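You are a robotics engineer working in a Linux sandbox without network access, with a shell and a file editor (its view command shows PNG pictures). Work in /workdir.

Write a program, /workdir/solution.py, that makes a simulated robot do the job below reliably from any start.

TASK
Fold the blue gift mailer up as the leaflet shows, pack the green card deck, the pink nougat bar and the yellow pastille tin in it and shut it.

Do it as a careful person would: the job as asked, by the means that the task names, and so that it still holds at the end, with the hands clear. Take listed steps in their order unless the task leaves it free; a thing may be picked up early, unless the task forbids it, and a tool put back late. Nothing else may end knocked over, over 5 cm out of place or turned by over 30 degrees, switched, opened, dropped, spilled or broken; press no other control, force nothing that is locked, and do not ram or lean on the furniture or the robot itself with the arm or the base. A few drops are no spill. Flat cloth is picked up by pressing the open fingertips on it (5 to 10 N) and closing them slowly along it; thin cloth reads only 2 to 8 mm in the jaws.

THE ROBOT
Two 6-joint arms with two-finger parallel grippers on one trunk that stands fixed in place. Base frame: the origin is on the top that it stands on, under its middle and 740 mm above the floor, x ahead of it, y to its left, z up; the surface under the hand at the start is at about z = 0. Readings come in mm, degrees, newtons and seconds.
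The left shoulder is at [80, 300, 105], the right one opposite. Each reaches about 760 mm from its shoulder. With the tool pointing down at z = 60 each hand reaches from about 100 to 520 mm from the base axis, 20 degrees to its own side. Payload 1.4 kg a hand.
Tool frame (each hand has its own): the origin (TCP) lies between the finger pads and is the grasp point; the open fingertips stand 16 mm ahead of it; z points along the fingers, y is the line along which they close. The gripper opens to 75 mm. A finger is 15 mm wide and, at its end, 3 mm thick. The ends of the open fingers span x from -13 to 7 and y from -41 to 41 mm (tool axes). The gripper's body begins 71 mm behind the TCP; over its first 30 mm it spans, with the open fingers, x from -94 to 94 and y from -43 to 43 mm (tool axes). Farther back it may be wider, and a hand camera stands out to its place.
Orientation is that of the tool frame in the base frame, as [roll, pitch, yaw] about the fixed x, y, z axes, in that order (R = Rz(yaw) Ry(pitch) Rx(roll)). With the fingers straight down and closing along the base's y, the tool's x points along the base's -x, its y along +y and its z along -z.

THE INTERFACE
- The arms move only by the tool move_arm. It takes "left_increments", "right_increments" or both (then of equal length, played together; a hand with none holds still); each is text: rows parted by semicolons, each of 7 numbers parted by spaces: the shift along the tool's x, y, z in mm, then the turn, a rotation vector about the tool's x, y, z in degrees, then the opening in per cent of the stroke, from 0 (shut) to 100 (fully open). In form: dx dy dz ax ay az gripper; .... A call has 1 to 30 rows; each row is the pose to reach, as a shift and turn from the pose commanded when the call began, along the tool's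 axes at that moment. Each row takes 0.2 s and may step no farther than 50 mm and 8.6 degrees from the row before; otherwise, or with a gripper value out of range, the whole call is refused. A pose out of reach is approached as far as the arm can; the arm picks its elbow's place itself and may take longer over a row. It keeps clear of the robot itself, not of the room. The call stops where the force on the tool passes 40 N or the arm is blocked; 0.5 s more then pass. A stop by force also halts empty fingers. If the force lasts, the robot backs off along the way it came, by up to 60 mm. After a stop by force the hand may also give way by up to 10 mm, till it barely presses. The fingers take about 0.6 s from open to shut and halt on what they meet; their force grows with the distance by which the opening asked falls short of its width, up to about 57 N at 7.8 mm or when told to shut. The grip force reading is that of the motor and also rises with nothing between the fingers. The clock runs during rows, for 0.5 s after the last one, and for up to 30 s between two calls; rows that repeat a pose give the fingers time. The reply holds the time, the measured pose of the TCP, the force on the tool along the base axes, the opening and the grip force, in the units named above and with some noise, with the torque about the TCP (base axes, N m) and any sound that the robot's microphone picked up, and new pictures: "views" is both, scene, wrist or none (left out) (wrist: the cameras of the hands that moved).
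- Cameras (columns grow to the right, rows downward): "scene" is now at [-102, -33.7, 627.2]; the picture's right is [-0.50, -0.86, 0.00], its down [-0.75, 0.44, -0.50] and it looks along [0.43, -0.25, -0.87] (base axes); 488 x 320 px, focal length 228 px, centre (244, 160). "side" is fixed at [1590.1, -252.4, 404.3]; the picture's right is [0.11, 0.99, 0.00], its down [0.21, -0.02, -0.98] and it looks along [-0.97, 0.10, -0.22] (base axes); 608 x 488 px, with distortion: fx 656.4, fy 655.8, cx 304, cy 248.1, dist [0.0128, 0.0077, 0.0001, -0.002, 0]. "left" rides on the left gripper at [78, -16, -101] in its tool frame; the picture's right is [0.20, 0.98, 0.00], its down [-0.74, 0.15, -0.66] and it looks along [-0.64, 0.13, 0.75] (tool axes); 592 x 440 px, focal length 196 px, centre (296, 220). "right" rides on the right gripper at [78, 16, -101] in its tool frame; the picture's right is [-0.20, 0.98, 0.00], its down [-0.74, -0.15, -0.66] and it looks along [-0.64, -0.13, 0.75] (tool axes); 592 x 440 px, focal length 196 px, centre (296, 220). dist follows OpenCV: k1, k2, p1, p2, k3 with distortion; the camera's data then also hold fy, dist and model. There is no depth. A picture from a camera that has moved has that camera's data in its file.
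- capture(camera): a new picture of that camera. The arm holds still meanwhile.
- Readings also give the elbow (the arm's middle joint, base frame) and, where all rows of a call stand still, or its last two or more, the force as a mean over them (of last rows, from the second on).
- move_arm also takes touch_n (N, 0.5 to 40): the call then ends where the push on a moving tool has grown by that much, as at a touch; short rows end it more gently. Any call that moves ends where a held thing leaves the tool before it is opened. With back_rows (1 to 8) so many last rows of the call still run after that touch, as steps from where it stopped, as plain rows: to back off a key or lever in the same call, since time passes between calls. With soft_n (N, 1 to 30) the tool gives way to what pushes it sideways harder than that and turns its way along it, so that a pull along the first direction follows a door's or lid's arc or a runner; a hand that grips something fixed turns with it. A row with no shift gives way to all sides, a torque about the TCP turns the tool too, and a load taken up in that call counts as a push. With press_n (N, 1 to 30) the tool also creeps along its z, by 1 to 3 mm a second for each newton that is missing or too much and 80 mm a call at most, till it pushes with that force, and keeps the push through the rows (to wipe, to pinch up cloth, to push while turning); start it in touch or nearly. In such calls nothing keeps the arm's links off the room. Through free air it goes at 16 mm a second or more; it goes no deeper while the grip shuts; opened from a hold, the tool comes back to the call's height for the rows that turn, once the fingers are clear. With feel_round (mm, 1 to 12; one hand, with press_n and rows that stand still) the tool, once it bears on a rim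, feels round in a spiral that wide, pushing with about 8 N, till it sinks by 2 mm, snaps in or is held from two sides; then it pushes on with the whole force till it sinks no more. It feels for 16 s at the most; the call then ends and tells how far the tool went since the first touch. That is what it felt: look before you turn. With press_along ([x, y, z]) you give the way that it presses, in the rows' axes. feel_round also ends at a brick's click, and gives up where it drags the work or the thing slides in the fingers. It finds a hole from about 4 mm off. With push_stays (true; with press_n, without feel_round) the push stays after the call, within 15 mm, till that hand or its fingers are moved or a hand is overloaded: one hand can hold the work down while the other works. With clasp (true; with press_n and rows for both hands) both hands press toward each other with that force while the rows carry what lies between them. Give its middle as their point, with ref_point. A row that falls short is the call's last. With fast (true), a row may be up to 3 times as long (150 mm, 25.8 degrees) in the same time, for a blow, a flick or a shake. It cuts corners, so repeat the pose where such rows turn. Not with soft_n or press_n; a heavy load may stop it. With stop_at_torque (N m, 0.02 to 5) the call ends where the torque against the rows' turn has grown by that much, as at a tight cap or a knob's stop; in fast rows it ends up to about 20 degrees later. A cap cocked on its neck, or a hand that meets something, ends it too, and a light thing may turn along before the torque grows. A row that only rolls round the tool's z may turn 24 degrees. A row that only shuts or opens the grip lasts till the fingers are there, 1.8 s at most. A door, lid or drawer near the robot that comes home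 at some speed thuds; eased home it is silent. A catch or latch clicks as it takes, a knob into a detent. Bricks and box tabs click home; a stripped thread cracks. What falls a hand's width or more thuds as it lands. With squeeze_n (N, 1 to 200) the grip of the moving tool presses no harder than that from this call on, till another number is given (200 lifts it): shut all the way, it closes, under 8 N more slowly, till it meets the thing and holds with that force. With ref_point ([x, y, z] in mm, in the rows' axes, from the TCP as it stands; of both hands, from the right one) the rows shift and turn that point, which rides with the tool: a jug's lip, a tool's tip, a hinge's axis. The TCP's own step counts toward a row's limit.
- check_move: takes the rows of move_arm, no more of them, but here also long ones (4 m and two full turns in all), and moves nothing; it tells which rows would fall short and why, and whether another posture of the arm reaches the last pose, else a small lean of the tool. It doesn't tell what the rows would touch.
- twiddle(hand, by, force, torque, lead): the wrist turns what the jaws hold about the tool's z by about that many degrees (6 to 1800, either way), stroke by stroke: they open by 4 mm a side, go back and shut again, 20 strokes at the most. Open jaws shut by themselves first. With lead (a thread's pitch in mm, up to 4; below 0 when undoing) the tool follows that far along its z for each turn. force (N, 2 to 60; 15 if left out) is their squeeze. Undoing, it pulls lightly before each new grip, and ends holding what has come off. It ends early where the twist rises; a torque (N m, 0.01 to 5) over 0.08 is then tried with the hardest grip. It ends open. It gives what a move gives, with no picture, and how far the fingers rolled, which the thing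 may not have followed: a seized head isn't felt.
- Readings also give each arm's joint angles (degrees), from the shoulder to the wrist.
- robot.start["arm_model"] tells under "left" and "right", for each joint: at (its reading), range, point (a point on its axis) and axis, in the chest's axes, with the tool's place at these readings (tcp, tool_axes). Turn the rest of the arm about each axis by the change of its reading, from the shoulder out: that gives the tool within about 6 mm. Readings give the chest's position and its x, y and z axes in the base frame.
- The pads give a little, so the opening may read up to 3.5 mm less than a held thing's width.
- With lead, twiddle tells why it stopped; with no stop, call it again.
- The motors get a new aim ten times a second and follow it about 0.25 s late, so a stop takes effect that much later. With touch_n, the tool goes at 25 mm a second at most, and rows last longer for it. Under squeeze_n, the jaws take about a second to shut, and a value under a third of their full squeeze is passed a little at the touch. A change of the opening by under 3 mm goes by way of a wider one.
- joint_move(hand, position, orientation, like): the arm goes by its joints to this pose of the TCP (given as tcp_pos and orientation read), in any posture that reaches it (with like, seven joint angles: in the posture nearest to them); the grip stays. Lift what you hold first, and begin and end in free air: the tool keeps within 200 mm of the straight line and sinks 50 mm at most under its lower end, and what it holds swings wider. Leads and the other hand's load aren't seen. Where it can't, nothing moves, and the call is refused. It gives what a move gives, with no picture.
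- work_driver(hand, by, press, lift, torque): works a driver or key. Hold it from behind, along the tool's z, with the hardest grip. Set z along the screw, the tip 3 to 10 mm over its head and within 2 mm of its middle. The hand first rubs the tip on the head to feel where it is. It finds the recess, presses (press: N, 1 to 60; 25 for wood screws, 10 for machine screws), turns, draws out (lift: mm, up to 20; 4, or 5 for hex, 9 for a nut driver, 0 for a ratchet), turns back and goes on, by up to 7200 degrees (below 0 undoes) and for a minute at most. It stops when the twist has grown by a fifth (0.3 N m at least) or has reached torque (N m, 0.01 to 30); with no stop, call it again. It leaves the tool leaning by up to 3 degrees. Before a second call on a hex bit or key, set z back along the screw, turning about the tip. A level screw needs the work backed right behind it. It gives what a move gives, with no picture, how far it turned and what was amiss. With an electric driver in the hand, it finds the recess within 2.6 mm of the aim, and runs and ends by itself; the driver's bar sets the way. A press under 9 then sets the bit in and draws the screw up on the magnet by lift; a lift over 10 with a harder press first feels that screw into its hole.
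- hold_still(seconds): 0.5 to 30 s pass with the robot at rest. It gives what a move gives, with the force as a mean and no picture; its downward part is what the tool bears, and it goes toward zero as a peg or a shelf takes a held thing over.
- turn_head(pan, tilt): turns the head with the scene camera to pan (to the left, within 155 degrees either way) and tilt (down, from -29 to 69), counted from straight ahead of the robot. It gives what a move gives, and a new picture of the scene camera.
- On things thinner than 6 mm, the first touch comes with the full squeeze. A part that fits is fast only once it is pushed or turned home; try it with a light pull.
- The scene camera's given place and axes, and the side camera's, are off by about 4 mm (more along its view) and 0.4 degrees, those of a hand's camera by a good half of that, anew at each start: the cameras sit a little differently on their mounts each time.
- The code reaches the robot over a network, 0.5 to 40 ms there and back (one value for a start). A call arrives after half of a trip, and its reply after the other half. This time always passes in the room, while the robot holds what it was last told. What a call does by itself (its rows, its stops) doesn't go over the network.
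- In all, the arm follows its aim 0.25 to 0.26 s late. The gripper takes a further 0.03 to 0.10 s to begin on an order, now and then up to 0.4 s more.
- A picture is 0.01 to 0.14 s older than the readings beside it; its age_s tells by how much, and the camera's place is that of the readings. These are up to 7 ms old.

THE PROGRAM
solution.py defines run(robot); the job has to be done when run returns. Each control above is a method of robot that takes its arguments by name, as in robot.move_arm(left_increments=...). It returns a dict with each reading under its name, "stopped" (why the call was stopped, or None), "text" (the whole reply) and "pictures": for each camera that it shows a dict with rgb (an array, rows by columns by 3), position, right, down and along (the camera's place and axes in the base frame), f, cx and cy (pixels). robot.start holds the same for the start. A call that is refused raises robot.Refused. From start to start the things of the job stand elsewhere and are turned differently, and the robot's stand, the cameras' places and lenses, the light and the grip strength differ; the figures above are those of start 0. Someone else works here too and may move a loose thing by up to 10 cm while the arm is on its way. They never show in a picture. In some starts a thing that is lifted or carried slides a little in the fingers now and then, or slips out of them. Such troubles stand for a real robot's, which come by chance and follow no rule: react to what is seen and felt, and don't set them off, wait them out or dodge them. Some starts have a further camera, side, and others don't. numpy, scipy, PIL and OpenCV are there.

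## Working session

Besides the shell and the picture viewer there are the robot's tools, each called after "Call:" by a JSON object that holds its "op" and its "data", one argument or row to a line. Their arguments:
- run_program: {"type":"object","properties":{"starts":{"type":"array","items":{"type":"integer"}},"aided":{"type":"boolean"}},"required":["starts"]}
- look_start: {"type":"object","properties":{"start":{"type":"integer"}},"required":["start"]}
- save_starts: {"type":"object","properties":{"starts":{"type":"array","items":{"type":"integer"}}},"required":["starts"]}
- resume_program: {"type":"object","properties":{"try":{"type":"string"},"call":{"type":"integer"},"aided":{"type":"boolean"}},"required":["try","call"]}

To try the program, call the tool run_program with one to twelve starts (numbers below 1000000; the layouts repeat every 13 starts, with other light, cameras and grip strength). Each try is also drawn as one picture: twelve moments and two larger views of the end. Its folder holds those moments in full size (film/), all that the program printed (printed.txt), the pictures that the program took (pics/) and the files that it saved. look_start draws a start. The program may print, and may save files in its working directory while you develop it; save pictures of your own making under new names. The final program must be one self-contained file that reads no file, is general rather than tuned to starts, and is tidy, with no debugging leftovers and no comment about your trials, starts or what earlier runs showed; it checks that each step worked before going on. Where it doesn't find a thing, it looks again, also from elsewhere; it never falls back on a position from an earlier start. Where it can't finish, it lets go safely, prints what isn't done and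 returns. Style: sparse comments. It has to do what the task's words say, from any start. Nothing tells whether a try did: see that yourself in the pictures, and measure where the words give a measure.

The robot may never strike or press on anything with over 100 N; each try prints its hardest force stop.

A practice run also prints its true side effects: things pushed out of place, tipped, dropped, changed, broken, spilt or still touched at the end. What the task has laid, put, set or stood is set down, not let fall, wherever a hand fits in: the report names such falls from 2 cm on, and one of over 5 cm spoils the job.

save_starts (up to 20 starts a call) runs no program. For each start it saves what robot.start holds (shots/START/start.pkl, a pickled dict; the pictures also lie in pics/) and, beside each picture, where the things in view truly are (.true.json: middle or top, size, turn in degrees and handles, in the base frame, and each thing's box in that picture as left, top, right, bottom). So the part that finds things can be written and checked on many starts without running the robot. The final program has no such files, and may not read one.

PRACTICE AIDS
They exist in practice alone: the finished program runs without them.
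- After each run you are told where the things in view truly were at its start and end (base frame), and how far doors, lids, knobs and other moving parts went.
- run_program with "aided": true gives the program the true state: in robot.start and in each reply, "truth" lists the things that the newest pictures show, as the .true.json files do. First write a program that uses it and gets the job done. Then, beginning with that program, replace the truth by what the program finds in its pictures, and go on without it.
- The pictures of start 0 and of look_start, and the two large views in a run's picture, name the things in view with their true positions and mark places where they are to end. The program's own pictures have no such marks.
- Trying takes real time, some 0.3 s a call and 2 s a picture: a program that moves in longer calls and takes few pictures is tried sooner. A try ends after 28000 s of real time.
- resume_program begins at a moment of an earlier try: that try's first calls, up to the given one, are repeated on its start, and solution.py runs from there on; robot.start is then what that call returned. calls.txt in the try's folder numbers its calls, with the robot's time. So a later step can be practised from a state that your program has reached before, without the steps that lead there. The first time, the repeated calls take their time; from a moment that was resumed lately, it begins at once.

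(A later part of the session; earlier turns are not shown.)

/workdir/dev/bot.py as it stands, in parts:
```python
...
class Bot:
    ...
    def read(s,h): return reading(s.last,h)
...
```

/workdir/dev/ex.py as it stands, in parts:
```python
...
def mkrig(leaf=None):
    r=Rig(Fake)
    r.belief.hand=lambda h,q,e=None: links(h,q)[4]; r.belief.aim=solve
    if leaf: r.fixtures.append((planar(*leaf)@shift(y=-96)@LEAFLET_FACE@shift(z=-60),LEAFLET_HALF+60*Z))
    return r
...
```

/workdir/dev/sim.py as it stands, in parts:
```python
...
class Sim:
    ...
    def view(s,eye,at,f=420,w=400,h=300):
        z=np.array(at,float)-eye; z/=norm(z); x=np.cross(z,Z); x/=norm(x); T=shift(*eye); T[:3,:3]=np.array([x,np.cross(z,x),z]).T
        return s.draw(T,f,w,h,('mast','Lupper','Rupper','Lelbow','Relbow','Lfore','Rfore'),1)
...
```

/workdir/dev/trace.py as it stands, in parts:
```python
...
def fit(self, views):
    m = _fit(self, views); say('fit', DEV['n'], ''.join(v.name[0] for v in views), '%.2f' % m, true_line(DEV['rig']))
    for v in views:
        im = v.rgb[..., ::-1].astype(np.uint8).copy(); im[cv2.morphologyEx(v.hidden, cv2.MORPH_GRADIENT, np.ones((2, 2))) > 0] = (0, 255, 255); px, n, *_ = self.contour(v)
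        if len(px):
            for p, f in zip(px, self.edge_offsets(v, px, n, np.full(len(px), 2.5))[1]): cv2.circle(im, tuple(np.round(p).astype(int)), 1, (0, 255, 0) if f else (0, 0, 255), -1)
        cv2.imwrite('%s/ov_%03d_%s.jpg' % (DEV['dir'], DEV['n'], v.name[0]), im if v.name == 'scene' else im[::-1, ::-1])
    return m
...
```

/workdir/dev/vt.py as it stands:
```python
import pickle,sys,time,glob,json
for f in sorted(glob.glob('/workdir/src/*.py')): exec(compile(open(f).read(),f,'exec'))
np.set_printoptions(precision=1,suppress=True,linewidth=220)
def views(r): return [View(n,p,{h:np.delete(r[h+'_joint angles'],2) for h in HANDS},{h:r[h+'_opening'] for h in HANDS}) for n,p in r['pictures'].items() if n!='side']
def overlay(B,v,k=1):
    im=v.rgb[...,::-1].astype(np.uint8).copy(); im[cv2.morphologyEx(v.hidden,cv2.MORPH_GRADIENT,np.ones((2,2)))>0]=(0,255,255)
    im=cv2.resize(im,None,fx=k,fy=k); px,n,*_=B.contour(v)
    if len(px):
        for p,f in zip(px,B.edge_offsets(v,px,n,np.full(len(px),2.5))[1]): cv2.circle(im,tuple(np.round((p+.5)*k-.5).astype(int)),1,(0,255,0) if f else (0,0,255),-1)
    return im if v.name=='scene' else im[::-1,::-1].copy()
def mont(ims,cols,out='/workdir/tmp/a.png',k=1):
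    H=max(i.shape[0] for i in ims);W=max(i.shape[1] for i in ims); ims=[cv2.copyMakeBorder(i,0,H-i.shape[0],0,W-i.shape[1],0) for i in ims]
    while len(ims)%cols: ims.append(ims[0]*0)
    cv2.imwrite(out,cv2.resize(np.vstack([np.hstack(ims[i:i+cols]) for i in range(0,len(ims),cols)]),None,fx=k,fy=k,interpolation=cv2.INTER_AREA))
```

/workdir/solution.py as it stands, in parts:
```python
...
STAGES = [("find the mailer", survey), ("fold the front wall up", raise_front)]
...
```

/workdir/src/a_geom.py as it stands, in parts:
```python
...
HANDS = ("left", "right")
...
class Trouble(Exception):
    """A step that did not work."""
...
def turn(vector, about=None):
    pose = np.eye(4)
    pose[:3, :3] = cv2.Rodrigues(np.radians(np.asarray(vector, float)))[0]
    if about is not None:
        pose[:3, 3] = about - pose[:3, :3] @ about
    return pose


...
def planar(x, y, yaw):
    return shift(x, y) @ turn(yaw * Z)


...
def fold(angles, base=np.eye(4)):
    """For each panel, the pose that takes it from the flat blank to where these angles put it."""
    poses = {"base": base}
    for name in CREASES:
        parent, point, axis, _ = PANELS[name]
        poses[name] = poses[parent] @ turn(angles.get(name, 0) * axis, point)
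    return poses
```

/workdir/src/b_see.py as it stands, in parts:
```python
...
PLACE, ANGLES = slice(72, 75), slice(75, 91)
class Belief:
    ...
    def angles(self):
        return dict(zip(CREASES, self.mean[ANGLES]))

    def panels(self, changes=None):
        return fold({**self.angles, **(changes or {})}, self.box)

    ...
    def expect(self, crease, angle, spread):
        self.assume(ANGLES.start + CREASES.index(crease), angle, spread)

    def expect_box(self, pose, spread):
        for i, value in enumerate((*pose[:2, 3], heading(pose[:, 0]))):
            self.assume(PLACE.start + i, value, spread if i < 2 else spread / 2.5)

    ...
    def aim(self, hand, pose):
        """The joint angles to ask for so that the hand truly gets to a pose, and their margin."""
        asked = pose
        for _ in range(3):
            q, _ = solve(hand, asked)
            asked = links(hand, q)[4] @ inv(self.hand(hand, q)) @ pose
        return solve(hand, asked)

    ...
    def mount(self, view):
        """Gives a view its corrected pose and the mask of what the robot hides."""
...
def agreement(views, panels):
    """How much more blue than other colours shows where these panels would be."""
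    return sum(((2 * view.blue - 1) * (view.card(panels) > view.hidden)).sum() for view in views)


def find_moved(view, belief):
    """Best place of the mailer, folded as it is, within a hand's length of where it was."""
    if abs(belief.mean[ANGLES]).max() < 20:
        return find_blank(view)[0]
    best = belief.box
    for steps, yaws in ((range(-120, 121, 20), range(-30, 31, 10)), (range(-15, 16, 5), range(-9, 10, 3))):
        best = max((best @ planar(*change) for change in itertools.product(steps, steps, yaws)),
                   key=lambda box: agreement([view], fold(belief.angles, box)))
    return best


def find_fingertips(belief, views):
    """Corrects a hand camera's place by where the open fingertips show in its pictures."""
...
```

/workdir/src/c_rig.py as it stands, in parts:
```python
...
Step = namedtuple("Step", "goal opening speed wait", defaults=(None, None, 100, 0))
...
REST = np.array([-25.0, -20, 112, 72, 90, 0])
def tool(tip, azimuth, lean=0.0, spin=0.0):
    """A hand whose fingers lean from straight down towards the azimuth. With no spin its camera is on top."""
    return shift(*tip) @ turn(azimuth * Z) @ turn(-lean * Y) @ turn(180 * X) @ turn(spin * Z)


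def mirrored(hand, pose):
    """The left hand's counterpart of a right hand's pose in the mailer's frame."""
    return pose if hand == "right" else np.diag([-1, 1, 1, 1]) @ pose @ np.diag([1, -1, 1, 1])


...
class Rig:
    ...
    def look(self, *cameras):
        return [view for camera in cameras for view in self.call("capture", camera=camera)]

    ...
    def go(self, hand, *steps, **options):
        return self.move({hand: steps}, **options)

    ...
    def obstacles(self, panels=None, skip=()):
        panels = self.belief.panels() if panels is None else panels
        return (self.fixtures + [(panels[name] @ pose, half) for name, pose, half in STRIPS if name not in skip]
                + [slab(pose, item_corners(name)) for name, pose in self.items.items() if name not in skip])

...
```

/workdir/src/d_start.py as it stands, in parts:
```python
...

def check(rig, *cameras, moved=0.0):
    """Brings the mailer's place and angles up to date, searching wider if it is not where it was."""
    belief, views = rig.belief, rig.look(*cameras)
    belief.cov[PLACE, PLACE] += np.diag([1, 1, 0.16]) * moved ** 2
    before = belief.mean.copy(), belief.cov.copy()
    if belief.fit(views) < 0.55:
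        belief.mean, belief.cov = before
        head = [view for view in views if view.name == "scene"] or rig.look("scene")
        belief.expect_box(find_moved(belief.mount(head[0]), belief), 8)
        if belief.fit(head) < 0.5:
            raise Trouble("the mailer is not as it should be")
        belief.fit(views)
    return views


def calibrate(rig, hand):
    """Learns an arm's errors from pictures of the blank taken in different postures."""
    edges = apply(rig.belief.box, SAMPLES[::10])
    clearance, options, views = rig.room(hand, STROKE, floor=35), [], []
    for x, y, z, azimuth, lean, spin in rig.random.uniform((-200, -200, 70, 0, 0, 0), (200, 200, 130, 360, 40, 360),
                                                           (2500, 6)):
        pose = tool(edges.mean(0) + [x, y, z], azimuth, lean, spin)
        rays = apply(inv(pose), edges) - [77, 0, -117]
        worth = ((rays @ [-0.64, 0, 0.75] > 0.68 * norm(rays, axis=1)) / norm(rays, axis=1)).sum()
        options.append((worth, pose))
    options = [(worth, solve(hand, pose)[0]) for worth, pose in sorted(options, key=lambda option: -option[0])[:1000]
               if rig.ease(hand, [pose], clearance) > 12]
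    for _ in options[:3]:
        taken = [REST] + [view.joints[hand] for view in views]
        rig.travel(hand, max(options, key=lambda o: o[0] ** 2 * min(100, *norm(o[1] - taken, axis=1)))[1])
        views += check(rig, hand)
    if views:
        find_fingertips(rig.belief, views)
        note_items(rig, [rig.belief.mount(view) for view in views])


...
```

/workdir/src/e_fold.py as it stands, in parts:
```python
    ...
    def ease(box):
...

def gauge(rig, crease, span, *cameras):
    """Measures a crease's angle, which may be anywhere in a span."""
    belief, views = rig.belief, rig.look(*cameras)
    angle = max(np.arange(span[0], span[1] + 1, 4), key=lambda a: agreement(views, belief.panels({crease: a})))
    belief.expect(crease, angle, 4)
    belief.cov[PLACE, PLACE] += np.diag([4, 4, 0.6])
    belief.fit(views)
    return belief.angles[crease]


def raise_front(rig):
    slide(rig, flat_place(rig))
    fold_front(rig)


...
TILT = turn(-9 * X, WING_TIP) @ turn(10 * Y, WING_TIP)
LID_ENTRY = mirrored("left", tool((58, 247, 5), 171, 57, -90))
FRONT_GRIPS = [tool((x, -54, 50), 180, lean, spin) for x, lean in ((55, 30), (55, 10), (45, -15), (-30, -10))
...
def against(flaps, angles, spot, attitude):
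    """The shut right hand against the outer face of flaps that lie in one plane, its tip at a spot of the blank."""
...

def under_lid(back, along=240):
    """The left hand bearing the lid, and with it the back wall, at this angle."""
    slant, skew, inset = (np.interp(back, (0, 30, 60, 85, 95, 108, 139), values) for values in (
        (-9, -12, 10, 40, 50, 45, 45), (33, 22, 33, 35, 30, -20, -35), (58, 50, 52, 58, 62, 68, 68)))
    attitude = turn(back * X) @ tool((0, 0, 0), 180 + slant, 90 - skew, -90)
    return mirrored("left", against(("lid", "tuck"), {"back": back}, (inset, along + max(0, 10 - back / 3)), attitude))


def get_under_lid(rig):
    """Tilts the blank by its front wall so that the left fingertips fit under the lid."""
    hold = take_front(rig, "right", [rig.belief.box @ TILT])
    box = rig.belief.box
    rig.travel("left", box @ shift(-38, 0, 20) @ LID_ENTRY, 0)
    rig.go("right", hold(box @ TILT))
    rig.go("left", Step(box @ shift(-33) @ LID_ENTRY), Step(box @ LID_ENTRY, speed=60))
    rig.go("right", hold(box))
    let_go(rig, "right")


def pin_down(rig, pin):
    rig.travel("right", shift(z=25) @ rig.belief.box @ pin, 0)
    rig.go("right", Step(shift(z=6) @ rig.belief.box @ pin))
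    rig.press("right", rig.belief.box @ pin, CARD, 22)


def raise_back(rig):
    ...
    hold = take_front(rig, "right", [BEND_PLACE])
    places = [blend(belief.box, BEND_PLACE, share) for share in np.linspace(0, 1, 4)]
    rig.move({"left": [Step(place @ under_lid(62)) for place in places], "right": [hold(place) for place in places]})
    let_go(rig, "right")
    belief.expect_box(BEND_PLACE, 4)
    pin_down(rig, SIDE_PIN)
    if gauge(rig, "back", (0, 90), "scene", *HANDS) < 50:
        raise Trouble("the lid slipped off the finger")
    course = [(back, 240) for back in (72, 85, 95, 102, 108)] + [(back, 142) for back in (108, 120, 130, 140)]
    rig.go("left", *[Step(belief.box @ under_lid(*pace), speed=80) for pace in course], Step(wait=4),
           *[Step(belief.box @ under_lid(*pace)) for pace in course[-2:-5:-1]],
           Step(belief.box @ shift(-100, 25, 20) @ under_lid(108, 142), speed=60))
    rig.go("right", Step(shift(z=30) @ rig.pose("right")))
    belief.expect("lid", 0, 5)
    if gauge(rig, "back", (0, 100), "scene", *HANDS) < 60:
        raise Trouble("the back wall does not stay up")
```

```bash
cd /workdir && sed -n 290,420p src/b_see.py; cat rs so mk | head -120
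```

```text
    best = belief.box
    for steps, yaws in ((range(-120, 121, 20), range(-30, 31, 10)), (range(-15, 16, 5), range(-9, 10, 3))):
        best = max((best @ planar(*change) for change in itertools.product(steps, steps, yaws)),
                   key=lambda box: agreement([view], fold(belief.angles, box)))
    return best


def find_fingertips(belief, views):
    """Corrects a hand camera's place by where the open fingertips show in its pictures."""
    view, zoom, size = views[-1], 4, 24
    hand, q = view.name, view.joints[view.name]
    light = np.mean([np.log(v.rgb.max(2) + 10) for v in views], 0)
    corners = np.array([(5, s * (view.openings[hand] / 2 + 0.7), 0) for s in (1, -1)])

    def predict(errors, points=corners):
        view.pose = belief.camera(view, errors)
        return view.project(apply(belief.hand(hand, q, errors), points))

    errors, seen = belief.mean[PART[hand]], []
    for apex, shape in zip(predict(errors), hand_shapes(hand, view.openings[hand])[:4:2]):
        patch = sample(light, apex + np.stack(np.meshgrid(*[np.arange(-size, size, 1 / zoom)] * 2), -1))
        finger = np.zeros((28 * zoom, 28 * zoom), np.float32)
        cv2.fillConvexPoly(finger, cv2.convexHull(np.int32(np.round(zoom * (predict(errors, shape) - apex + 14)))), 1)
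        stencil = cv2.GaussianBlur(finger, (0, 0), 1.5 * zoom) - finger
        score = cv2.matchTemplate(patch.astype(np.float32), stencil - stencil.mean(), cv2.TM_CCORR)
        seen.append(apex + np.array(cv2.minMaxLoc(score)[3]) / zoom + 14 - size)
    moved = seen - predict(errors)
    if norm(moved[0] - moved[1]) < 5:
        belief.learn(hand, lambda e: (predict(e) - seen).ravel(), 0.6)
    return moved


# Hue range, least saturation and least brightness of each item's colour.
HUES = {"green card deck": (115, 172, 0.22, 25), "pink nougat bar": (322, 362, 0.14, 60),
        "yellow pastille tin": (39, 64, 0.3, 60)}


def item_corners(name):
    return cuboid((-0.5, 0.5), (-0.5, 0.5), (0, 1)) * ITEMS[name]


def item_mask(view, name):
    low, high, saturation, brightness = HUES[name]
    h, s, v = cv2.split(cv2.cvtColor(view.colour, cv2.COLOR_RGB2HSV))
    return (((h - low) % 360 < high - low) & (s > saturation) & (v > brightness)).astype(np.uint8)


def find_item(view, name, level=0.0):
    """Pose of an item that lies at this height in a view, or None."""
    length, width, height = ITEMS[name]
    mask = item_mask(view, name)
    count, labels = cv2.connectedComponents(cv2.dilate(mask, np.ones((3, 3), np.uint8)))
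    plain = (np.ptp(view.colour, axis=2) < 0.14 * view.colour.max(2)) | (view.blue > 0.5)
    best, least = None, 0.7
    for label in np.nonzero(np.bincount(labels[mask > 0], minlength=count) > 25)[0]:
        hull = cv2.convexHull(np.argwhere((labels == label) & (mask > 0))[:, ::-1].astype(np.int32))
        rays = np.c_[(hull[:, 0] - view.centre) / view.focal, np.ones(len(hull))] @ view.pose[:3, :3].T
        if rays[:, 2].max() > -0.15:
            continue
        ground = view.pose[:2, 3] + rays[:, :2] * (level + height / 2 - view.pose[2, 3]) / rays[:, 2:]
        middle, sides, yaw = cv2.minAreaRect(ground.astype(np.float32))
        if not (0.6 * length < max(sides) < length + 35 and 0.6 * width < min(sides) < width + 35):
            continue
        blob = cv2.fillConvexPoly(np.zeros_like(mask), hull, 1)
        ring = cv2.dilate(blob, np.ones((11, 11), np.uint8)) > cv2.dilate(blob, np.ones((5, 5), np.uint8))
        if plain[ring].mean() < 0.5:
            continue
        rim = np.argwhere((blob > cv2.erode(blob, np.ones((3, 3), np.uint8))) & (mask > view.hidden))[:, ::-1]
        if len(rim) < 0.3 * cv2.arcLength(hull, True):
            continue
        rim = rim[::1 + len(rim) // 150]
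        scale = np.sqrt(blob.sum())

        def misfit(place):
            edge = cv2.convexHull(view.project(apply(planar(*place), item_corners(name))).astype(np.float32))[:, 0]
            normals = (np.roll(edge, -1, 0) - edge)[:, ::-1] * [1, -1]
            normals /= norm(normals, axis=1)[:, None]
            outside = (rim @ normals.T - (edge * normals).sum(1)).max(1) + 0.5
            return np.log1p((outside / (1 + 0.02 * scale)) ** 2).mean()

        for start in ([*middle, yaw], [*middle, yaw + 90]):
            simplex = start + np.vstack([np.zeros(3), 6 * np.eye(3)])
            found = minimize(misfit, start, method="Nelder-Mead", options={"initial_simplex": simplex, "xatol": 0.1})
            if found.fun < least:
                best, least = shift(z=level) @ planar(*found.x), found.fun
    return best


# The leaflet's face in a frame under the middle of its lower edge, with y to its back.
LEAFLET_HALF = np.array([210.0, 152, 6])
LEAFLET_FACE = turn(55 * X) @ shift(y=LEAFLET_HALF[1])


def find_leaflet(view, panels):
    """Pose of the leaflet's face, known by its nine bluish drawings on cream paper, or None."""
    warmth = -view.tint / (view.colour[..., 0] + view.colour[..., 2] + 1)
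    paper = (warmth > 0.02) & (warmth < 0.11) & (view.colour[..., 0] > 80)
    ink = (warmth < -0.04) > cv2.dilate(view.card(panels), np.ones((5, 5), np.uint8))
    drawings = cuboid((-134, 0, 134), (-104, -14, 70), (0,))
    between = cuboid((-198, -67, 67, 198), (-142, -58, 26, 108), (0,))
    around = np.vstack([cuboid((-222, 222), (-120, 0, 120), (0,)), cuboid((-170, 0, 170), (-164, 164), (0,))])
    place = np.array([250.0, 0, 180])
    for span, step, blur in (((400, 600, 180), (16, 16, 6), 3), ((24, 24, 6), (3, 3, 1), 2)):
        xs, ys, yaws = (np.arange(p - r, p + r, d) for p, r, d in zip(place, span, step))
        origins = cuboid(xs, ys, (0,))[:, None]

        def share(mask, spots):
            mask = cv2.GaussianBlur(np.float32(mask > view.hidden), (0, 0), blur)
            return np.array([sample(mask, view.project(origins + apply(turn(yaw * Z) @ LEAFLET_FACE, spots))).mean(1)
                             for yaw in yaws])

        scores = share(ink, drawings) * (share(paper, between) - 0.7 * share(paper, around))
        i, j = np.unravel_index(scores.argmax(), scores.shape)
        place = np.r_[origins[j, 0, :2], yaws[i]]
    return planar(*place) @ LEAFLET_FACE if scores.max() > 0.1 else None


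def find_table(views, panels):
    """Map of how far each cell lies inside the table's plain grey top."""
    top = np.zeros(GRID.shape[:2], bool)
    for view in views:
        colours, seen = view.colours_at(GRID, view.colour)
        smooth = ndimage.morphological_gradient(np.log(colours.mean(2) + 5), 3) < 0.12
        top |= ndimage.binary_opening(seen & smooth & (np.ptp(colours, axis=2) < 0.08 * colours.max(2)), np.ones((5, 5)))
    card = sample(views[0].card(panels), views[0].project(GRID)) > 0
    labels, _ = ndimage.label(top | ndimage.binary_dilation(card, iterations=6))
    top &= np.isin(labels, labels[card | (norm(GRID, axis=2) < 150)])
    hull = cv2.convexHull(np.argwhere(top | card)[:, ::-1].astype(np.int32))
    return CELL * ndimage.distance_transform_edt(cv2.fillConvexPoly(np.zeros(labels.shape, np.uint8), hull, 1))
#!/usr/bin/env python
"""replica run: rs seed [first [last]] [k=v sim options] ; film via ./film"""
import sys,os,glob,pickle
os.environ['OMP_NUM_THREADS']=os.environ['OPENBLAS_NUM_THREADS']='1'
sys.path.insert(0,'/workdir/dev'); import sim
sim.cv2.setNumThreads(1)
a=[x for x in sys.argv[1:] if '=' not in x]; kw={k:eval(v) for k,v in(x.split('=') for x in sys.argv[1:] if '=' in x)}
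seed=int(a[0]); first=int(a[1]) if a[1:] else 0; last=int(a[2]) if a[2:] else 99; d=f'/workdir/tmp/s{seed}'; os.makedirs(d,exist_ok=True)
G={}
for f in sorted(glob.glob('/workdir/src/*.py'))+([kw.pop('x')] if 'x' in kw else [])+['/workdir/dev/trace.py']: exec(compile(open(f).read(),f,'exec'),G)
G['DEV'].update(dir=d,first=first,last=last,moves=kw.pop('moves',0))
if first:
    s=sim.Sim.__new__(sim.Sim); s.__dict__=pickle.load(open(f'{d}/sim{first}.pkl','rb')); s.__dict__.update(kw); s.start=s.reply(); G['DEV']['state']=open(f'{d}/state{first}.pkl','rb').read()
else:
    for f in glob.glob(d+'/*'): os.remove(f)
    s=sim.Sim(seed,**kw)
s.film=[s.d.time,.2]; s.frames=[]; G['run'](s); pickle.dump(s.__dict__,open(d+'/end.pkl','wb'))
#!/bin/bash
# so seed|rundir stage : compact log
f=tmp/s$1/out.txt; [ -f $f ] || f=$(ls runs/$1*/out.txt | tail -1)
grep -A900 "== ${2:-0} " $f | grep -v '^ *[<>] gauge' | tail -n ${3:-60} | sed 's/  */ /g;s/\[ /[/g' | cut -c1-${4:-200}
#!/usr/bin/env python
"""mk [final | first last [rundir]] [at=call] [x=extra.py] [moves=1]"""
import sys,glob,pickle
a=[x for x in sys.argv[1:] if '=' not in x]; kw=dict(x.split('=') for x in sys.argv[1:] if '=' in x)
s=''.join(open(f).read() for f in sorted(glob.glob('/workdir/src/*.py')))
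if a!=['final']:
    s+=(open(kw['x']).read() if 'x' in kw else '')+open('/workdir/dev/trace.py').read()+f"DEV.update(first={a[0]},last={a[1]},moves={kw.get('moves',0)})\n"
    if a[2:]:
        d=f'/workdir/runs/{a[2]}'
        if 'at' in kw:
            n=int(kw['at']); st=max((x for x in(pickle.load(open(f,'rb')) for f in glob.glob(d+'/state*.pkl')) if x['n']<=n),key=lambda x:x['n'])
            for r in pickle.load(open(d+'/log.pkl','rb')):
                if r['n']>n: break
                st['belief']['mean']=r['mean']; st.update(n=r['n'],asked=r['asked'],openings=r.get('openings') or {h:r[h+'_opening'] for h in('left','right')},**r.get('more',{}))
                if r['cov'] is not None: st['belief']['cov']=r['cov'].astype(float)
        else: st=pickle.load(open(f'{d}/state{a[0]}.pkl','rb'))
        s+=f"DEV['state']={pickle.dumps(st)!r}\n"; print('resume at call',st['n'])
open('/workdir/solution.py','w').write(s)
```

```bash
cd /workdir && python - <<'E'
import re
p='src/d_start.py'; s=open(p).read()
a=s.index('def check('); b=s.index('def calibrate(')
s=s[:a]+'''def check(rig, *cameras, moved=0.0, spans=None):
    """Brings the mailer's place and angles up to date. Creases may be anywhere in their spans."""
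    belief, views, fits = rig.belief, rig.look(*cameras), []
    belief.cov[PLACE, PLACE] += np.diag([1, 1, 0.16]) * moved ** 2
    mean, cov = belief.mean.copy(), belief.cov.copy()
    for reach in (0, 30, 120):
        if reach:
            views += [] if any(view.name == "scene" for view in views) else rig.look("scene")
            belief.mean, belief.cov = np.r_[mean[:ANGLES.start], belief.mean[ANGLES]], cov.copy()
            head, = [belief.mount(view) for view in views if view.name == "scene"]
            belief.expect_box(find_moved(head, belief, reach), 6)
        for crease, (low, high) in (spans or {}).items():
            views = [belief.mount(view) for view in views] if reach else views
            angle = max(range(low, high + 1, 4), key=lambda a: agreement(views, belief.panels({crease: a})))
            belief.expect(crease, angle, 4)
        fits.append((belief.fit(views) - reach / 1000, belief.mean, belief.cov))
        if fits[-1][0] > 0.78:
            break
    share, belief.mean, belief.cov = max(fits, key=lambda fit: fit[0])
    if share < 0.5:
        belief.mean, belief.cov = mean, cov
        raise Trouble("the mailer is not as it should be")
    return views


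def gauge(rig, crease, span, *cameras):
    check(rig, *cameras, moved=2, spans={crease: span})
    return rig.belief.angles[crease]


'''+s[b:]
open(p,'w').write(s)
p='src/b_see.py'; s=open(p).read()
a=s.index('def find_moved('); b=s.index('def find_fingertips(')
s=s[:a]+'''def find_moved(view, belief, reach):
    """Best place of the mailer, folded as it is, within this reach of where it was."""
    best = belief.box
    for step, count in ((reach / 5, 5), (reach / 20, 2)):
        steps = step * np.arange(-count, count + 1)
        best = max((best @ planar(*change) for change in itertools.product(steps, steps, steps[1:-1] / 3)),
                   key=lambda box: agreement([view], fold(belief.angles, box)))
    return best


'''+s[b:]
open(p,'w').write(s)
p='src/e_fold.py'; s=open(p).read()
a=s.index('def gauge('); b=s.index('def raise_front(')
s=s[:a]+s[b:]
a=s.index('def under_lid('); b=s.index('def get_under_lid(')
s=s[:a]+'''def under_lid(back, along=250):
    """The left hand bearing the lid's edge, and with it the back wall, at this angle."""
    slant, skew, depth = (np.interp(back, (0, 30, 60, 85, 95, 108, 139), values) for values in (
        (-12, -12, 10, 40, 50, 45, 45), (33, 22, 33, 35, 30, -20, -35), (28, 28, 28, 28, 28, 18, 18)))
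    attitude = tool((0, 0, 0), 180 + slant, 90 - skew, -90)
    spot = (80, along) + depth * attitude[:2, 2]
    return mirrored("left", against(("lid", "tuck"), {"back": back}, spot, turn(back * X) @ attitude))


'''+s[b:]
s=s.replace('LID_ENTRY = mirrored("left", tool((58, 247, 5), 171, 57, -90))','LID_ENTRY = mirrored("left", tool((57, 254, 5), 168, 57, -90))')
s=s.replace('[(back, 240) for back in (72, 85, 95, 102, 108)] + [(back, 142) for','[(back, 250) for back in (72, 85, 95, 102, 108)] + [(back, 154) for').replace('under_lid(108, 142)','under_lid(108, 154)')
open(p,'w').write(s)
E
cat dev/trace.py; (./rs 3 2 2 moves=1 >/dev/null 2>tmp/e3 & ./rs 11 2 2 moves=1 > /dev/null 2>tmp/e11; wait); tail -3 tmp/e3 tmp/e11; ./so 3 2 40 170; ./so 11 2 12 170
```

```text
# ================= development tracing (not part of the final program)
import pickle, time, traceback, os, functools
np.set_printoptions(precision=1, suppress=True, linewidth=220)
DEV = dict(out=None, truth={}, n=0, log=[], depth=0, ims=[], dir='.', first=0, last=99, state=None)
def say(*a): print(' ' * DEV['depth'] + ' '.join(map(str, a)), file=DEV['out'], flush=True)
def short(n): return ''.join(w[0] for w in n.split()) if ' ' in n else n[0].upper()
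TRUE_NAMES = {'front wall': 'front', 'back wall': 'back', 'tuck flap': 'tuck', 'lid tuck': 'tuck'}
for _s in HANDS: TRUE_NAMES.update({f'{_s} outer wall': f'{_s} outer', f'{_s} wall top': f'{_s} top', f'{_s} inner wall': f'{_s} inner', f'front {_s} ear': f'{_s} front ear', f'back {_s} ear': f'{_s} back ear', f'{_s} lid wing': f'{_s} wing', f'lid {_s} wing': f'{_s} wing'})
def true_line(rig):
    T, B = DEV['truth'], rig.belief; b = T.get('base'); o = []
    if b and 'centre' in b: o.append('box %s err %s z%.0f t%s' % (B.mean[PLACE], np.r_[B.mean[PLACE][:2] - b['centre'][:2], wrap(B.mean[PLACE][2] - b['yaw'])], b['centre'][2], b.get('tilt')))
    if (type(rig.robot).__name__ == 'Sim'): o[-1:] = ['box %s t%s' % (B.mean[PLACE], b['tilt'])] + ['%s%s' % (h[0], (inv(B.box) @ rig.pose(h) - inv(planar(*b['centre'][:2], b['yaw'])) @ rig.robot.body(h + 'tip'))[:3, 3]) for h in HANDS if rig.asked[h][0] > 0]
    for c in CREASES:
        t = T.get(c, {}).get('now', np.nan)
        if abs(t) > 2 or abs(B.angles[c]) > 2: o.append('%s %.0f/%.0f' % (short(c), B.angles[c], t))
    return ' '.join(o)
_call, _fit = Rig.call, Belief.fit
def call(self, control, **k):
    v = _call(self, control, **k); r = self.reply; DEV['n'] += 1; DEV['rig'] = self
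    for t in r.get('truth') or []:
        n = t['name'].replace('blue gift mailer', '').strip() or 'base'; DEV['truth'][TRUE_NAMES.get(n, n)] = t
    odd = {a: b for a, b in r.items() if 'reach' in a or a == 'sound' or a == 'stopped' and b}
    if odd: say('!!', DEV['n'], odd)
    if control == 'move_arm' and DEV.get('moves'):
        T = DEV['truth']; b = T.get('base', {}); old = DEV.setdefault('old', {}); ch = ['%s%.0f' % (short(c), T[c]['now']) for c in CREASES if 'now' in T.get(c, {}) and abs(T[c]['now'] - old.get(c, 0)) > 1.5 and not old.update({c: T[c]['now']})]
        say('m', DEV['n'], 't%.0f' % r['clock'], *['%s d%s F%s o%.1f' % (h[0], (self.pose(h) - self.goal(h))[:3, 3].round().astype(int), self.force(h).round().astype(int), self.width(h)) for h in HANDS if h + '_increments' in k or DEV['moves'] > 1], '|', *['%.0f' % x for x in (*b.get('centre', ()), b.get('yaw', 0), b.get('tilt') or 0)], *ch)
    if not (type(self.robot).__name__ == 'Sim'): DEV['log'].append(dict(r, n=DEV['n'], mean=self.belief.mean.copy(), cov=self.belief.cov.copy() if v else None, asked=dict(self.asked), openings=dict(self.openings), more=dict(items=dict(self.items), loads=dict(self.loads), packed=list(self.packed)), pictures={a.name: r['pictures'][a.name] for a in v}))
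    return v
def fit(self, views):
    m = _fit(self, views); say('fit', DEV['n'], ''.join(v.name[0] for v in views), '%.2f' % m, true_line(DEV['rig']))
    for v in views:
        im = v.rgb[..., ::-1].astype(np.uint8).copy(); im[cv2.morphologyEx(v.hidden, cv2.MORPH_GRADIENT, np.ones((2, 2))) > 0] = (0, 255, 255); px, n, *_ = self.contour(v)
        if len(px):
            for p, f in zip(px, self.edge_offsets(v, px, n, np.full(len(px), 2.5))[1]): cv2.circle(im, tuple(np.round(p).astype(int)), 1, (0, 255, 0) if f else (0, 0, 255), -1)
        cv2.imwrite('%s/ov_%03d_%s.jpg' % (DEV['dir'], DEV['n'], v.name[0]), im if v.name == 'scene' else im[::-1, ::-1])
    return m
Rig.call, Belief.fit = call, fit
def brief(a):
    if isinstance(a, np.ndarray) and a.shape == (4, 4): return str(np.r_[a[:3, 3], heading(a[:, 0])].round())
    if isinstance(a, list) and len(a) > 5: return '..'
    if isinstance(a, (list, tuple)): return '(' + ','.join(map(brief, a[:3])) + ')'
    return '%.1f' % a if isinstance(a, float) else str(a)[:30]
def traced(f):
    @functools.wraps(f)
    def g(rig, *a, **k):
        say('>', f.__name__, *map(brief, a), 'call', DEV['n'], 't%.0f' % rig.reply['clock']); DEV['depth'] += 1
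        try: r = f(rig, *a, **k)
        finally: DEV['depth'] -= 1
        if r is not None and not callable(r): say('<', f.__name__, brief(r))
        if (type(rig.robot).__name__ == 'Sim'):
            h = {k: round(v) for k, v in rig.robot.hits.items() if v > 1}; rig.robot.hits.clear()
            if h: say('  hits', h)
        return r
    return g
for _n, _f in list(globals().items()):
    if type(_f).__name__ == 'function' and _f.__code__.co_varnames[:1] == ('rig',) and _n not in ('true_line', 'check', 'holds', 'inside_table', 'fixture_gap', 'note_items', 'slide_way', 'clear_area', 'locate_blank', 'best_stroke', 'set_aside', 'let_go', 'pin_down') and 'ease' not in _n: globals()[_n] = traced(_f)
def run(robot):
    DEV['out'] = DEV['out'] or open(DEV['dir'] + '/out.txt', 'w'); rig = DEV['rig'] = Rig(robot)
    if DEV['state']:
        s = pickle.loads(DEV['state']); DEV['n'] = s.pop('n'); rig.belief.__dict__.update(s.pop('belief')); rig.__dict__.update(s)
    try:
        for i, (name, stage) in enumerate(STAGES):
            if not DEV['first'] <= i <= DEV['last']: continue
            t = time.process_time(); say('==', i, name); stage(rig)
            say('== done', i, 'call', DEV['n'], 't%.0f' % rig.reply['clock'], 'cpu%.0f' % (time.process_time() - t))
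            s = {k: v for k, v in rig.__dict__.items() if k not in ('robot', 'reply')}; s.update(belief=rig.belief.__dict__, n=DEV['n']); pickle.dump(s, open(f"{DEV['dir']}/state{i + 1}.pkl", 'wb'))
            if (type(robot).__name__ == 'Sim'): pickle.dump(robot.__dict__, open(f"{DEV['dir']}/sim{i + 1}.pkl", 'wb'))
        say('ALL DONE')
    except Exception as e: say('FAILED', [f'{f.name}:{f.lineno}' for f in traceback.extract_tb(e.__traceback__) if f.name != 'g'], repr(e)); print('failed')
    finally:
        say('end', 't%.1f' % rig.reply['clock'], {k: round(v) for k, v in vars(robot).get('hits', {}).items() if v > 1}, true_line(rig)); say('items', *[(t.get('centre'), t.get('yaw'), t.get('tilt')) for k, t in DEV['truth'].items() if k in ITEMS])
        if DEV['log']: pickle.dump(DEV['log'], open('log.pkl', 'wb'))
== 2 fold the back wall up
> get_under_lid call 84 t148
 > take_front right ([230. 103. 57. -94.]) call 84 t148
 m 85 t153 r d[1 -1 1] F[-3 0 -1] o34.0 | 228 106 2 -93 0 F72
 fit 86 r 1.00 box [223.7 105.5 -92.5] t0 r[-1.5 -0.2 0.4] F 73/72
 m 87 t155 r d[1 1 2] F[-2 -1 4] o2.8 | 230 108 2 -93 0
 hits {'Rfin-front': 9}
 m 88 t158 l d[0 1 0] F[-1 1 0] o0.0 | 230 108 2 -93 0
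 m 89 t159 r d[0 0 -1] F[-1 2 -1] o2.7 | 234 104 55 -94 13
 m 90 t161 l d[0 1 0] F[-3 0 -1] o0.0 | 234 104 55 -94 14
 m 91 t162 r d[1 -1 2] F[0 -3 8] o2.8 | 230 104 4 -94 3 F75
 m 92 t164 r d[0 0 -1] F[-2 -1 -2] o34.0 | 230 104 4 -94 3 F73
 hits {'Rfin-front': 8, 'Lfin-tuck': 3}
m 93 t165 r d[0 0 1] F[-2 -1 2] o0.0 | 229 103 4 -94 2
m 94 t166 r d[0 0 0] F[0 -4 -2] o0.0 | 229 103 4 -94 2
m 95 t167 r d[0 4 5] F[-1 -2 10] o0.0 | 229 103 2 -94 0 B3 L2
m 96 t168 r d[2 13 13] F[-1 0 23] o0.0 | 229 102 2 -95 0
fit 99 slr 0.98 box [225.1 101.8 -94.2] t0 r[-1.9 -0.4 -0.4] F 73/73 B 3/3 L 2/2
m 100 t174 l d[5 5 1] F[1 5 2] o0.0 | 235 97 2 -97 0 B73 L5
m 101 t178 l d[0 0 -1] F[1 -1 -1] o0.0 | 237 95 2 -98 0 B50 L9
 fit 103 sl 0.88 box [227.5 95.4 -96.5] t0 l[5.1 7.1 0.8] r[-1.3 4.8 -0.7] F 73/73 B 55/50 L 2/9
 hits {'Lfin-tuck': 9, 'Rfin-base': 31}
m 104 t180 r d[0 0 -1] F[0 1 0] o0.0 | 235 94 2 -98 0
> take_front right ([218. 10. 0. -88.]) call 104 t180
 m 105 t183 r d[0 1 1] F[0 -1 0] o34.0 | 235 94 2 -98 0
 fit 106 r 0.96 box [230.3 91.6 -97.7] t0 l[-0.2 0.6 1.3] r[-1.8 1.1 0.4] F 73/72 B 54/49 L 3/9
 m 107 t185 r d[1 1 2] F[0 1 4] o2.8 | 236 94 2 -98 0
 hits {'Lfin-tuck': 4, 'Rfin-base': 28, 'Rfin-front': 6}
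m 108 t187 l d[4 4 -2] F[2 4 1] o0.0 r d[4 0 3] F[2 -2 4] o2.7 | 229 9 3 -91 1 B48
m 109 t189 r d[1 -1 -1] F[-1 1 2] o34.0 | 228 6 2 -93 0
m 110 t192 r d[0 0 0] F[-1 -1 -1] o0.0 | 225 5 2 -94 0 B29 L5
m 111 t193 r d[0 0 0] F[0 0 0] o0.0 | 225 5 2 -94 0
m 112 t194 r d[0 1 1] F[0 -1 2] o0.0 | 225 5 2 -94 0
m 113 t195 r d[0 1 3] F[2 0 16] o0.0 | 225 6 2 -94 0
m 114 t195 r d[0 4 5] F[2 0 21] o0.0 | 225 6 2 -94 0
 fit 117 slr 0.96 box [220.1 6.1 -93.2] t0 l[1.5 1.4 1.4] r[-0.5 1.8 -0.4] F 73/72 B 30/29 L 4/5
 hits {'Lfin-tuck': 7, 'Rfin-front': 19, 'Rfin-right inner': 24}
FAILED ['run:66', 'raise_back:205'] Trouble('the lid slipped off the finger')
end t195.3 {} box [220.1 6.1 -93.2] t0 l[1.5 1.4 1.4] r[-0.5 1.8 -0.4] F 73/72 B 30/29 L 4/5
items ([442.8, 387.7, 8.1], 89.7, 0) ([229.0, -412.0, 8.0], 85.0, 0) ([37.4, -471.1, 8.1], -0.4, 0)
m 95 t181 l d[4 4 -2] F[1 4 1] o0.0 r d[5 2 5] F[0 -1 7] o2.7 | 227 10 4 -91 2 B45 ro2
m 96 t183 r d[1 0 -1] F[1 1 -3] o34.0 | 227 6 2 -93 0 ro0
m 97 t186 r d[0 0 0] F[0 1 1] o0.0 | 224 3 2 -93 0
m 98 t187 r d[0 0 1] F[0 0 -1] o0.0 | 223 2 2 -93 0 B35 L14
m 99 t188 r d[0 1 1] F[-1 4 2] o0.0 | 224 2 2 -93 0
m 100 t188 r d[0 1 4] F[-1 -2 20] o0.0 | 224 2 2 -93 0
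m 101 t189 r d[-1 3 4] F[0 -1 16] o0.0 | 224 3 2 -93 0
 fit 104 slr 0.87 box [221.6 5.8 -92.9] t0 l[1.9 2.7 3. ] r[-0. 2.1 -0.4] F 72/72 B 40/35 L 4/13
 hits {'Lfin-tuck': 8, 'Rfin-front': 17, 'Rfin-right inner': 25}
FAILED ['run:66', 'raise_back:205'] Trouble('the lid slipped off the finger')
end t188.9 {} box [221.6 5.8 -92.9] t0 l[1.9 2.7 3. ] r[-0. 2.1 -0.4] F 72/72 B 40/35 L 4/13
items ([435.0, 529.0, 8.0], 139.0, 0) ([20.0, -131.5, 8.1], -30.4, 0) ([240.9, -311.5, 8.0], -0.0, 0)tail: option used in invalid context -- 3
```

```bash
cd /workdir && rm -f tmp/a.png && ./film 3 168 178 8 "(420,520,260)" "(320,150,100)" 420
```

```text
(no output)
```

View /workdir/tmp/a.png

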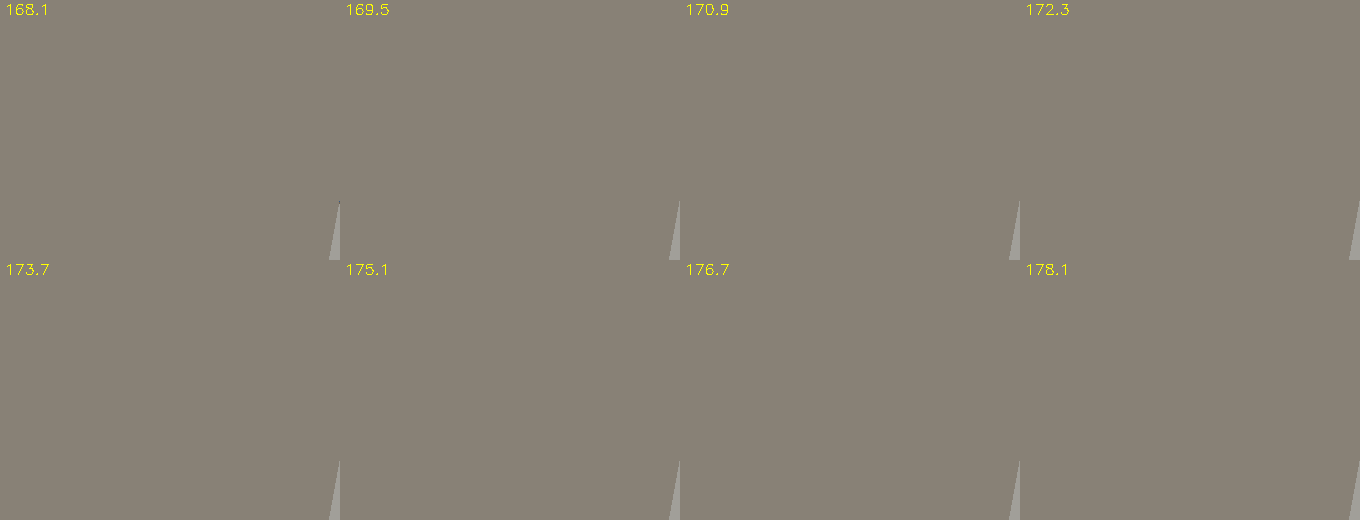

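```bash
cd /workdir && rm -f tmp/a.png && ./film 3 168 178 8 "(720,120,300)" "(300,130,100)" 420
```

```text
(no output)
```

View /workdir/tmp/a.png

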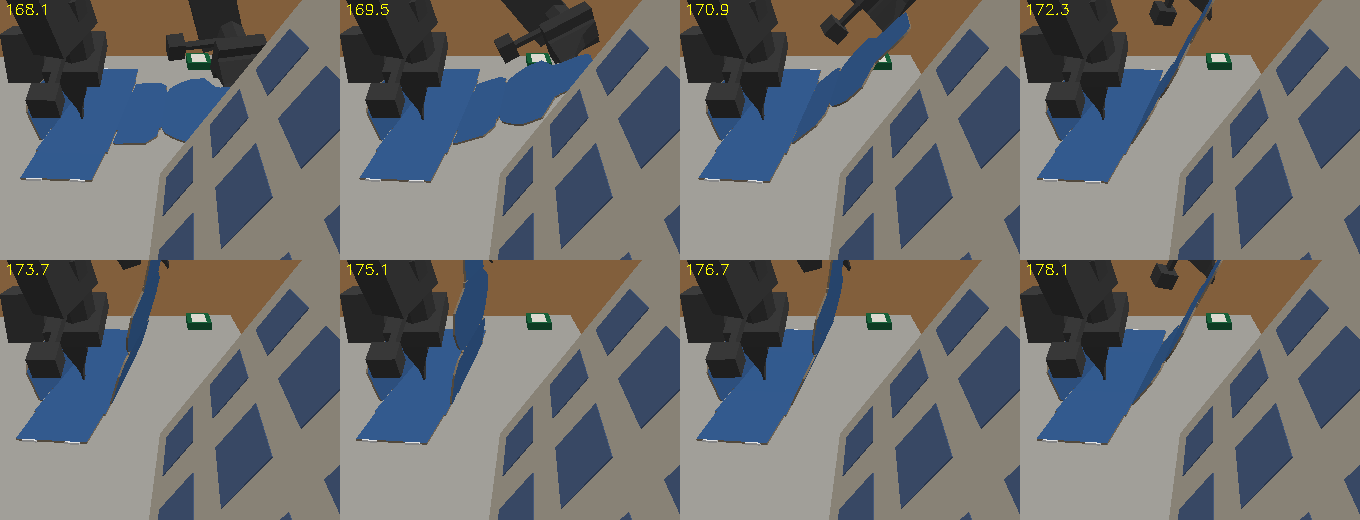

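```bash
cd /workdir && cat dev/ex.py && cat > tmp/q1.py <<'E'
exec(open('/workdir/dev/ex.py').read())
rig=mkrig(None) if 0 else mkrig(11)
def pose(back,slant,skew,spin,spot):
    att=tool((0,0,0),180+slant,90-skew,spin)
    return mirrored("left",against(("back","right back ear","lid","tuck","right wing"),{"back":back},spot,turn(back*X)@att))
for pl in ((218,10,-88),(200,10,-88),(218,60,-88),(218,10,-75),(218,10,-105),(220,100,-90),(240,200,-90)):
    box=planar(*pl); print(pl)
    for back in (50,65,80,95,110):
        room=rig.room("left",0,rig.fixtures,REST)
        o=[]
        for skew in (-5,-20):
            r=max((round(rig.ease("left",[box@pose(back,sl,skew,sp,(68,145))],room)),sl,sp) for sl in range(-10,91,10) for sp in range(0,360,30))
            o.append(r)
        print('  ',back,o)
E
python tmp/q1.py
```

```text
exec(open('/workdir/dev/vt.py').read())
class Fake: start={**{h+'_joint angles':np.insert(REST,2,0) for h in HANDS},**{h+'_opening':0 for h in HANDS}}
def mkrig(leaf=None):
    r=Rig(Fake)
    r.belief.hand=lambda h,q,e=None: links(h,q)[4]; r.belief.aim=solve
    if leaf: r.fixtures.append((planar(*leaf)@shift(y=-96)@LEAFLET_FACE@shift(z=-60),LEAFLET_HALF+60*Z))
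    return r
def chart(title,f,xs=range(180,301,40),ys=range(-140,201,20)):
    print(title); print('   ',*['%3d'%(y/10) for y in ys])
    for x in xs: print(x,*['%3s'%(lambda e:'.' if e<3 else int(min(e,99)))(f(x,y)) for y in ys])Traceback (most recent call last):
  File "/workdir/tmp/q1.py", line 2, in <module>
    rig=mkrig(None) if 0 else mkrig(11)
                              ~~~~~^^^^
  File "<string>", line 6, in mkrig
TypeError: __main__.planar() argument after * must be an iterable, not int
```

```bash
cd /workdir && sed -i 's/^rig=.*/rig=mkrig()/' tmp/q1.py && python tmp/q1.py | tr -d '\n' | sed 's/  */ /g;s/(2[0-9][0-9], [0-9]*, -[0-9]*)/\n&/g'; grep -n "leaf" dev/sim.py dev/srch.py | head -8 | cut -c1-220
```

```text
(218, 10, -88) 50 [(23, 20, 330), (-33, 40, 90)] 65 [(46, 30, 330), (0, 30, 90)] 80 [(74, 40, 270), (33, 30, 90)] 95 [(91, 50, 30), (63, 40, 60)] 110 [(90, 60, 270), (87, 40, 300)]
(200, 10, -88) 50 [(27, 30, 330), (-26, 40, 90)] 65 [(48, 40, 0), (6, 30, 90)] 80 [(74, 40, 270), (36, 40, 90)] 95 [(91, 50, 30), (67, 40, 60)] 110 [(88, 60, 240), (86, 50, 270)]
(218, 60, -88) 50 [(7, 20, 120), (-39, 40, 90)] 65 [(27, 40, 90), (-13, 40, 90)] 80 [(54, 30, 0), (14, 40, 90)] 95 [(78, 40, 300), (41, 40, 90)] 110 [(83, 60, 270), (69, 40, 60)]
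(218, 10, -75) 50 [(43, 40, 300), (-1, 30, 60)] 65 [(62, 40, 330), (31, 40, 90)] 80 [(84, 50, 30), (61, 40, 0)] 95 [(88, 50, 240), (82, 40, 270)] 110 [(87, 60, 330), (86, 50, 0)]
(218, 10, -105) 50 [(-18, 20, 90), (-74, 30, 90)] 65 [(10, 30, 90), (-42, 40, 90)] 80 [(41, 30, 90), (-8, 50, 90)] 95 [(70, 40, 60), (27, 50, 90)] 110 [(90, 60, 270), (62, 50, 90)]
(220, 100, -90) 50 [(-10, 30, 90), (-48, 40, 90)] 65 [(10, 40, 90), (-25, 40, 90)] 80 [(33, 40, 60), (0, 50, 90)] 95 [(56, 50, 30), (25, 60, 60)] 110 [(77, 60, 270), (51, 60, 30)]
(240, 200, -90) 50 [(-40, 30, 90), (-70, 30, 90)] 65 [(-19, 70, 90), (-47, 60, 90)] 80 [(8, 70, 90), (-19, 70, 90)] 95 [(34, 80, 330), (9, 80, 60)] 110 [(57, 80, 300), (35, 80, 330)]dev/sim.py:21:    else: x,a=EDGE[k]; T['table']=[*apply(planar(x,0,a),[60,-310,0])[:2],a]; T['mailer leaflet']=[*apply(planar(30,-165,a),[-210,-96,0])[:2],a+180]
dev/sim.py:34:        W+=geom('world',apply(planar(*L['mailer leaflet']),[(x,y,z) for x in(-210,210) for y,z in((-96,0),(96,0),(96,240),(78.4,249))]),(170,162,148),'room','leaflet')
dev/sim.py:35:        for x,y in itertools.product((-134,0,134),(48,138,222)): W+=geom('world',apply(planar(*L['mailer leaflet'])@shift(y=-96)@turn(55*X),cuboid((x-40,x+40),(y-28,y+28),(0,1))),(70,90,125),'none','ink')
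dev/sim.py:98:            if a[0] in 'LR' or b[0] in 'LR' or 'leaflet' in(a,b) or 'mast' in(a,b):
```

```bash
cd /workdir && cat > dev/p1.py <<'E'

def raise_back(rig):
    belief = rig.belief
    get_under_lid(rig)
    box = belief.box
    room = rig.room("right", 0, rig.obstacles(belief.panels({"back": 95}), ["base"]),
                    belief.aim("left", box @ under_lid(95))[0], floor=-20)
    pin_down(rig, rig.best(BASE_PINS, lambda pin: rig.ease("right", [box @ pin], room), 15)[1])
    belief.expect("back", 4, 2)
    belief.expect("lid", 2, 2)
    check(rig, "scene", *HANDS, moved=6)
    for back in (15, 30, 45, 60, 72, 85, 95, 102, 108, 102, 95, 85, 72, 62, 50):
        rig.go("left", Step(belief.box @ under_lid(back)))
    belief.expect("lid", 10, 8)
    gauge(rig, "back", (0, 90), "scene", "left")
STAGES[2] = ("back", lambda rig: raise_back(rig))
E
./mk 0 2 x=dev/p1.py moves=1
```

```text
(no output)
```

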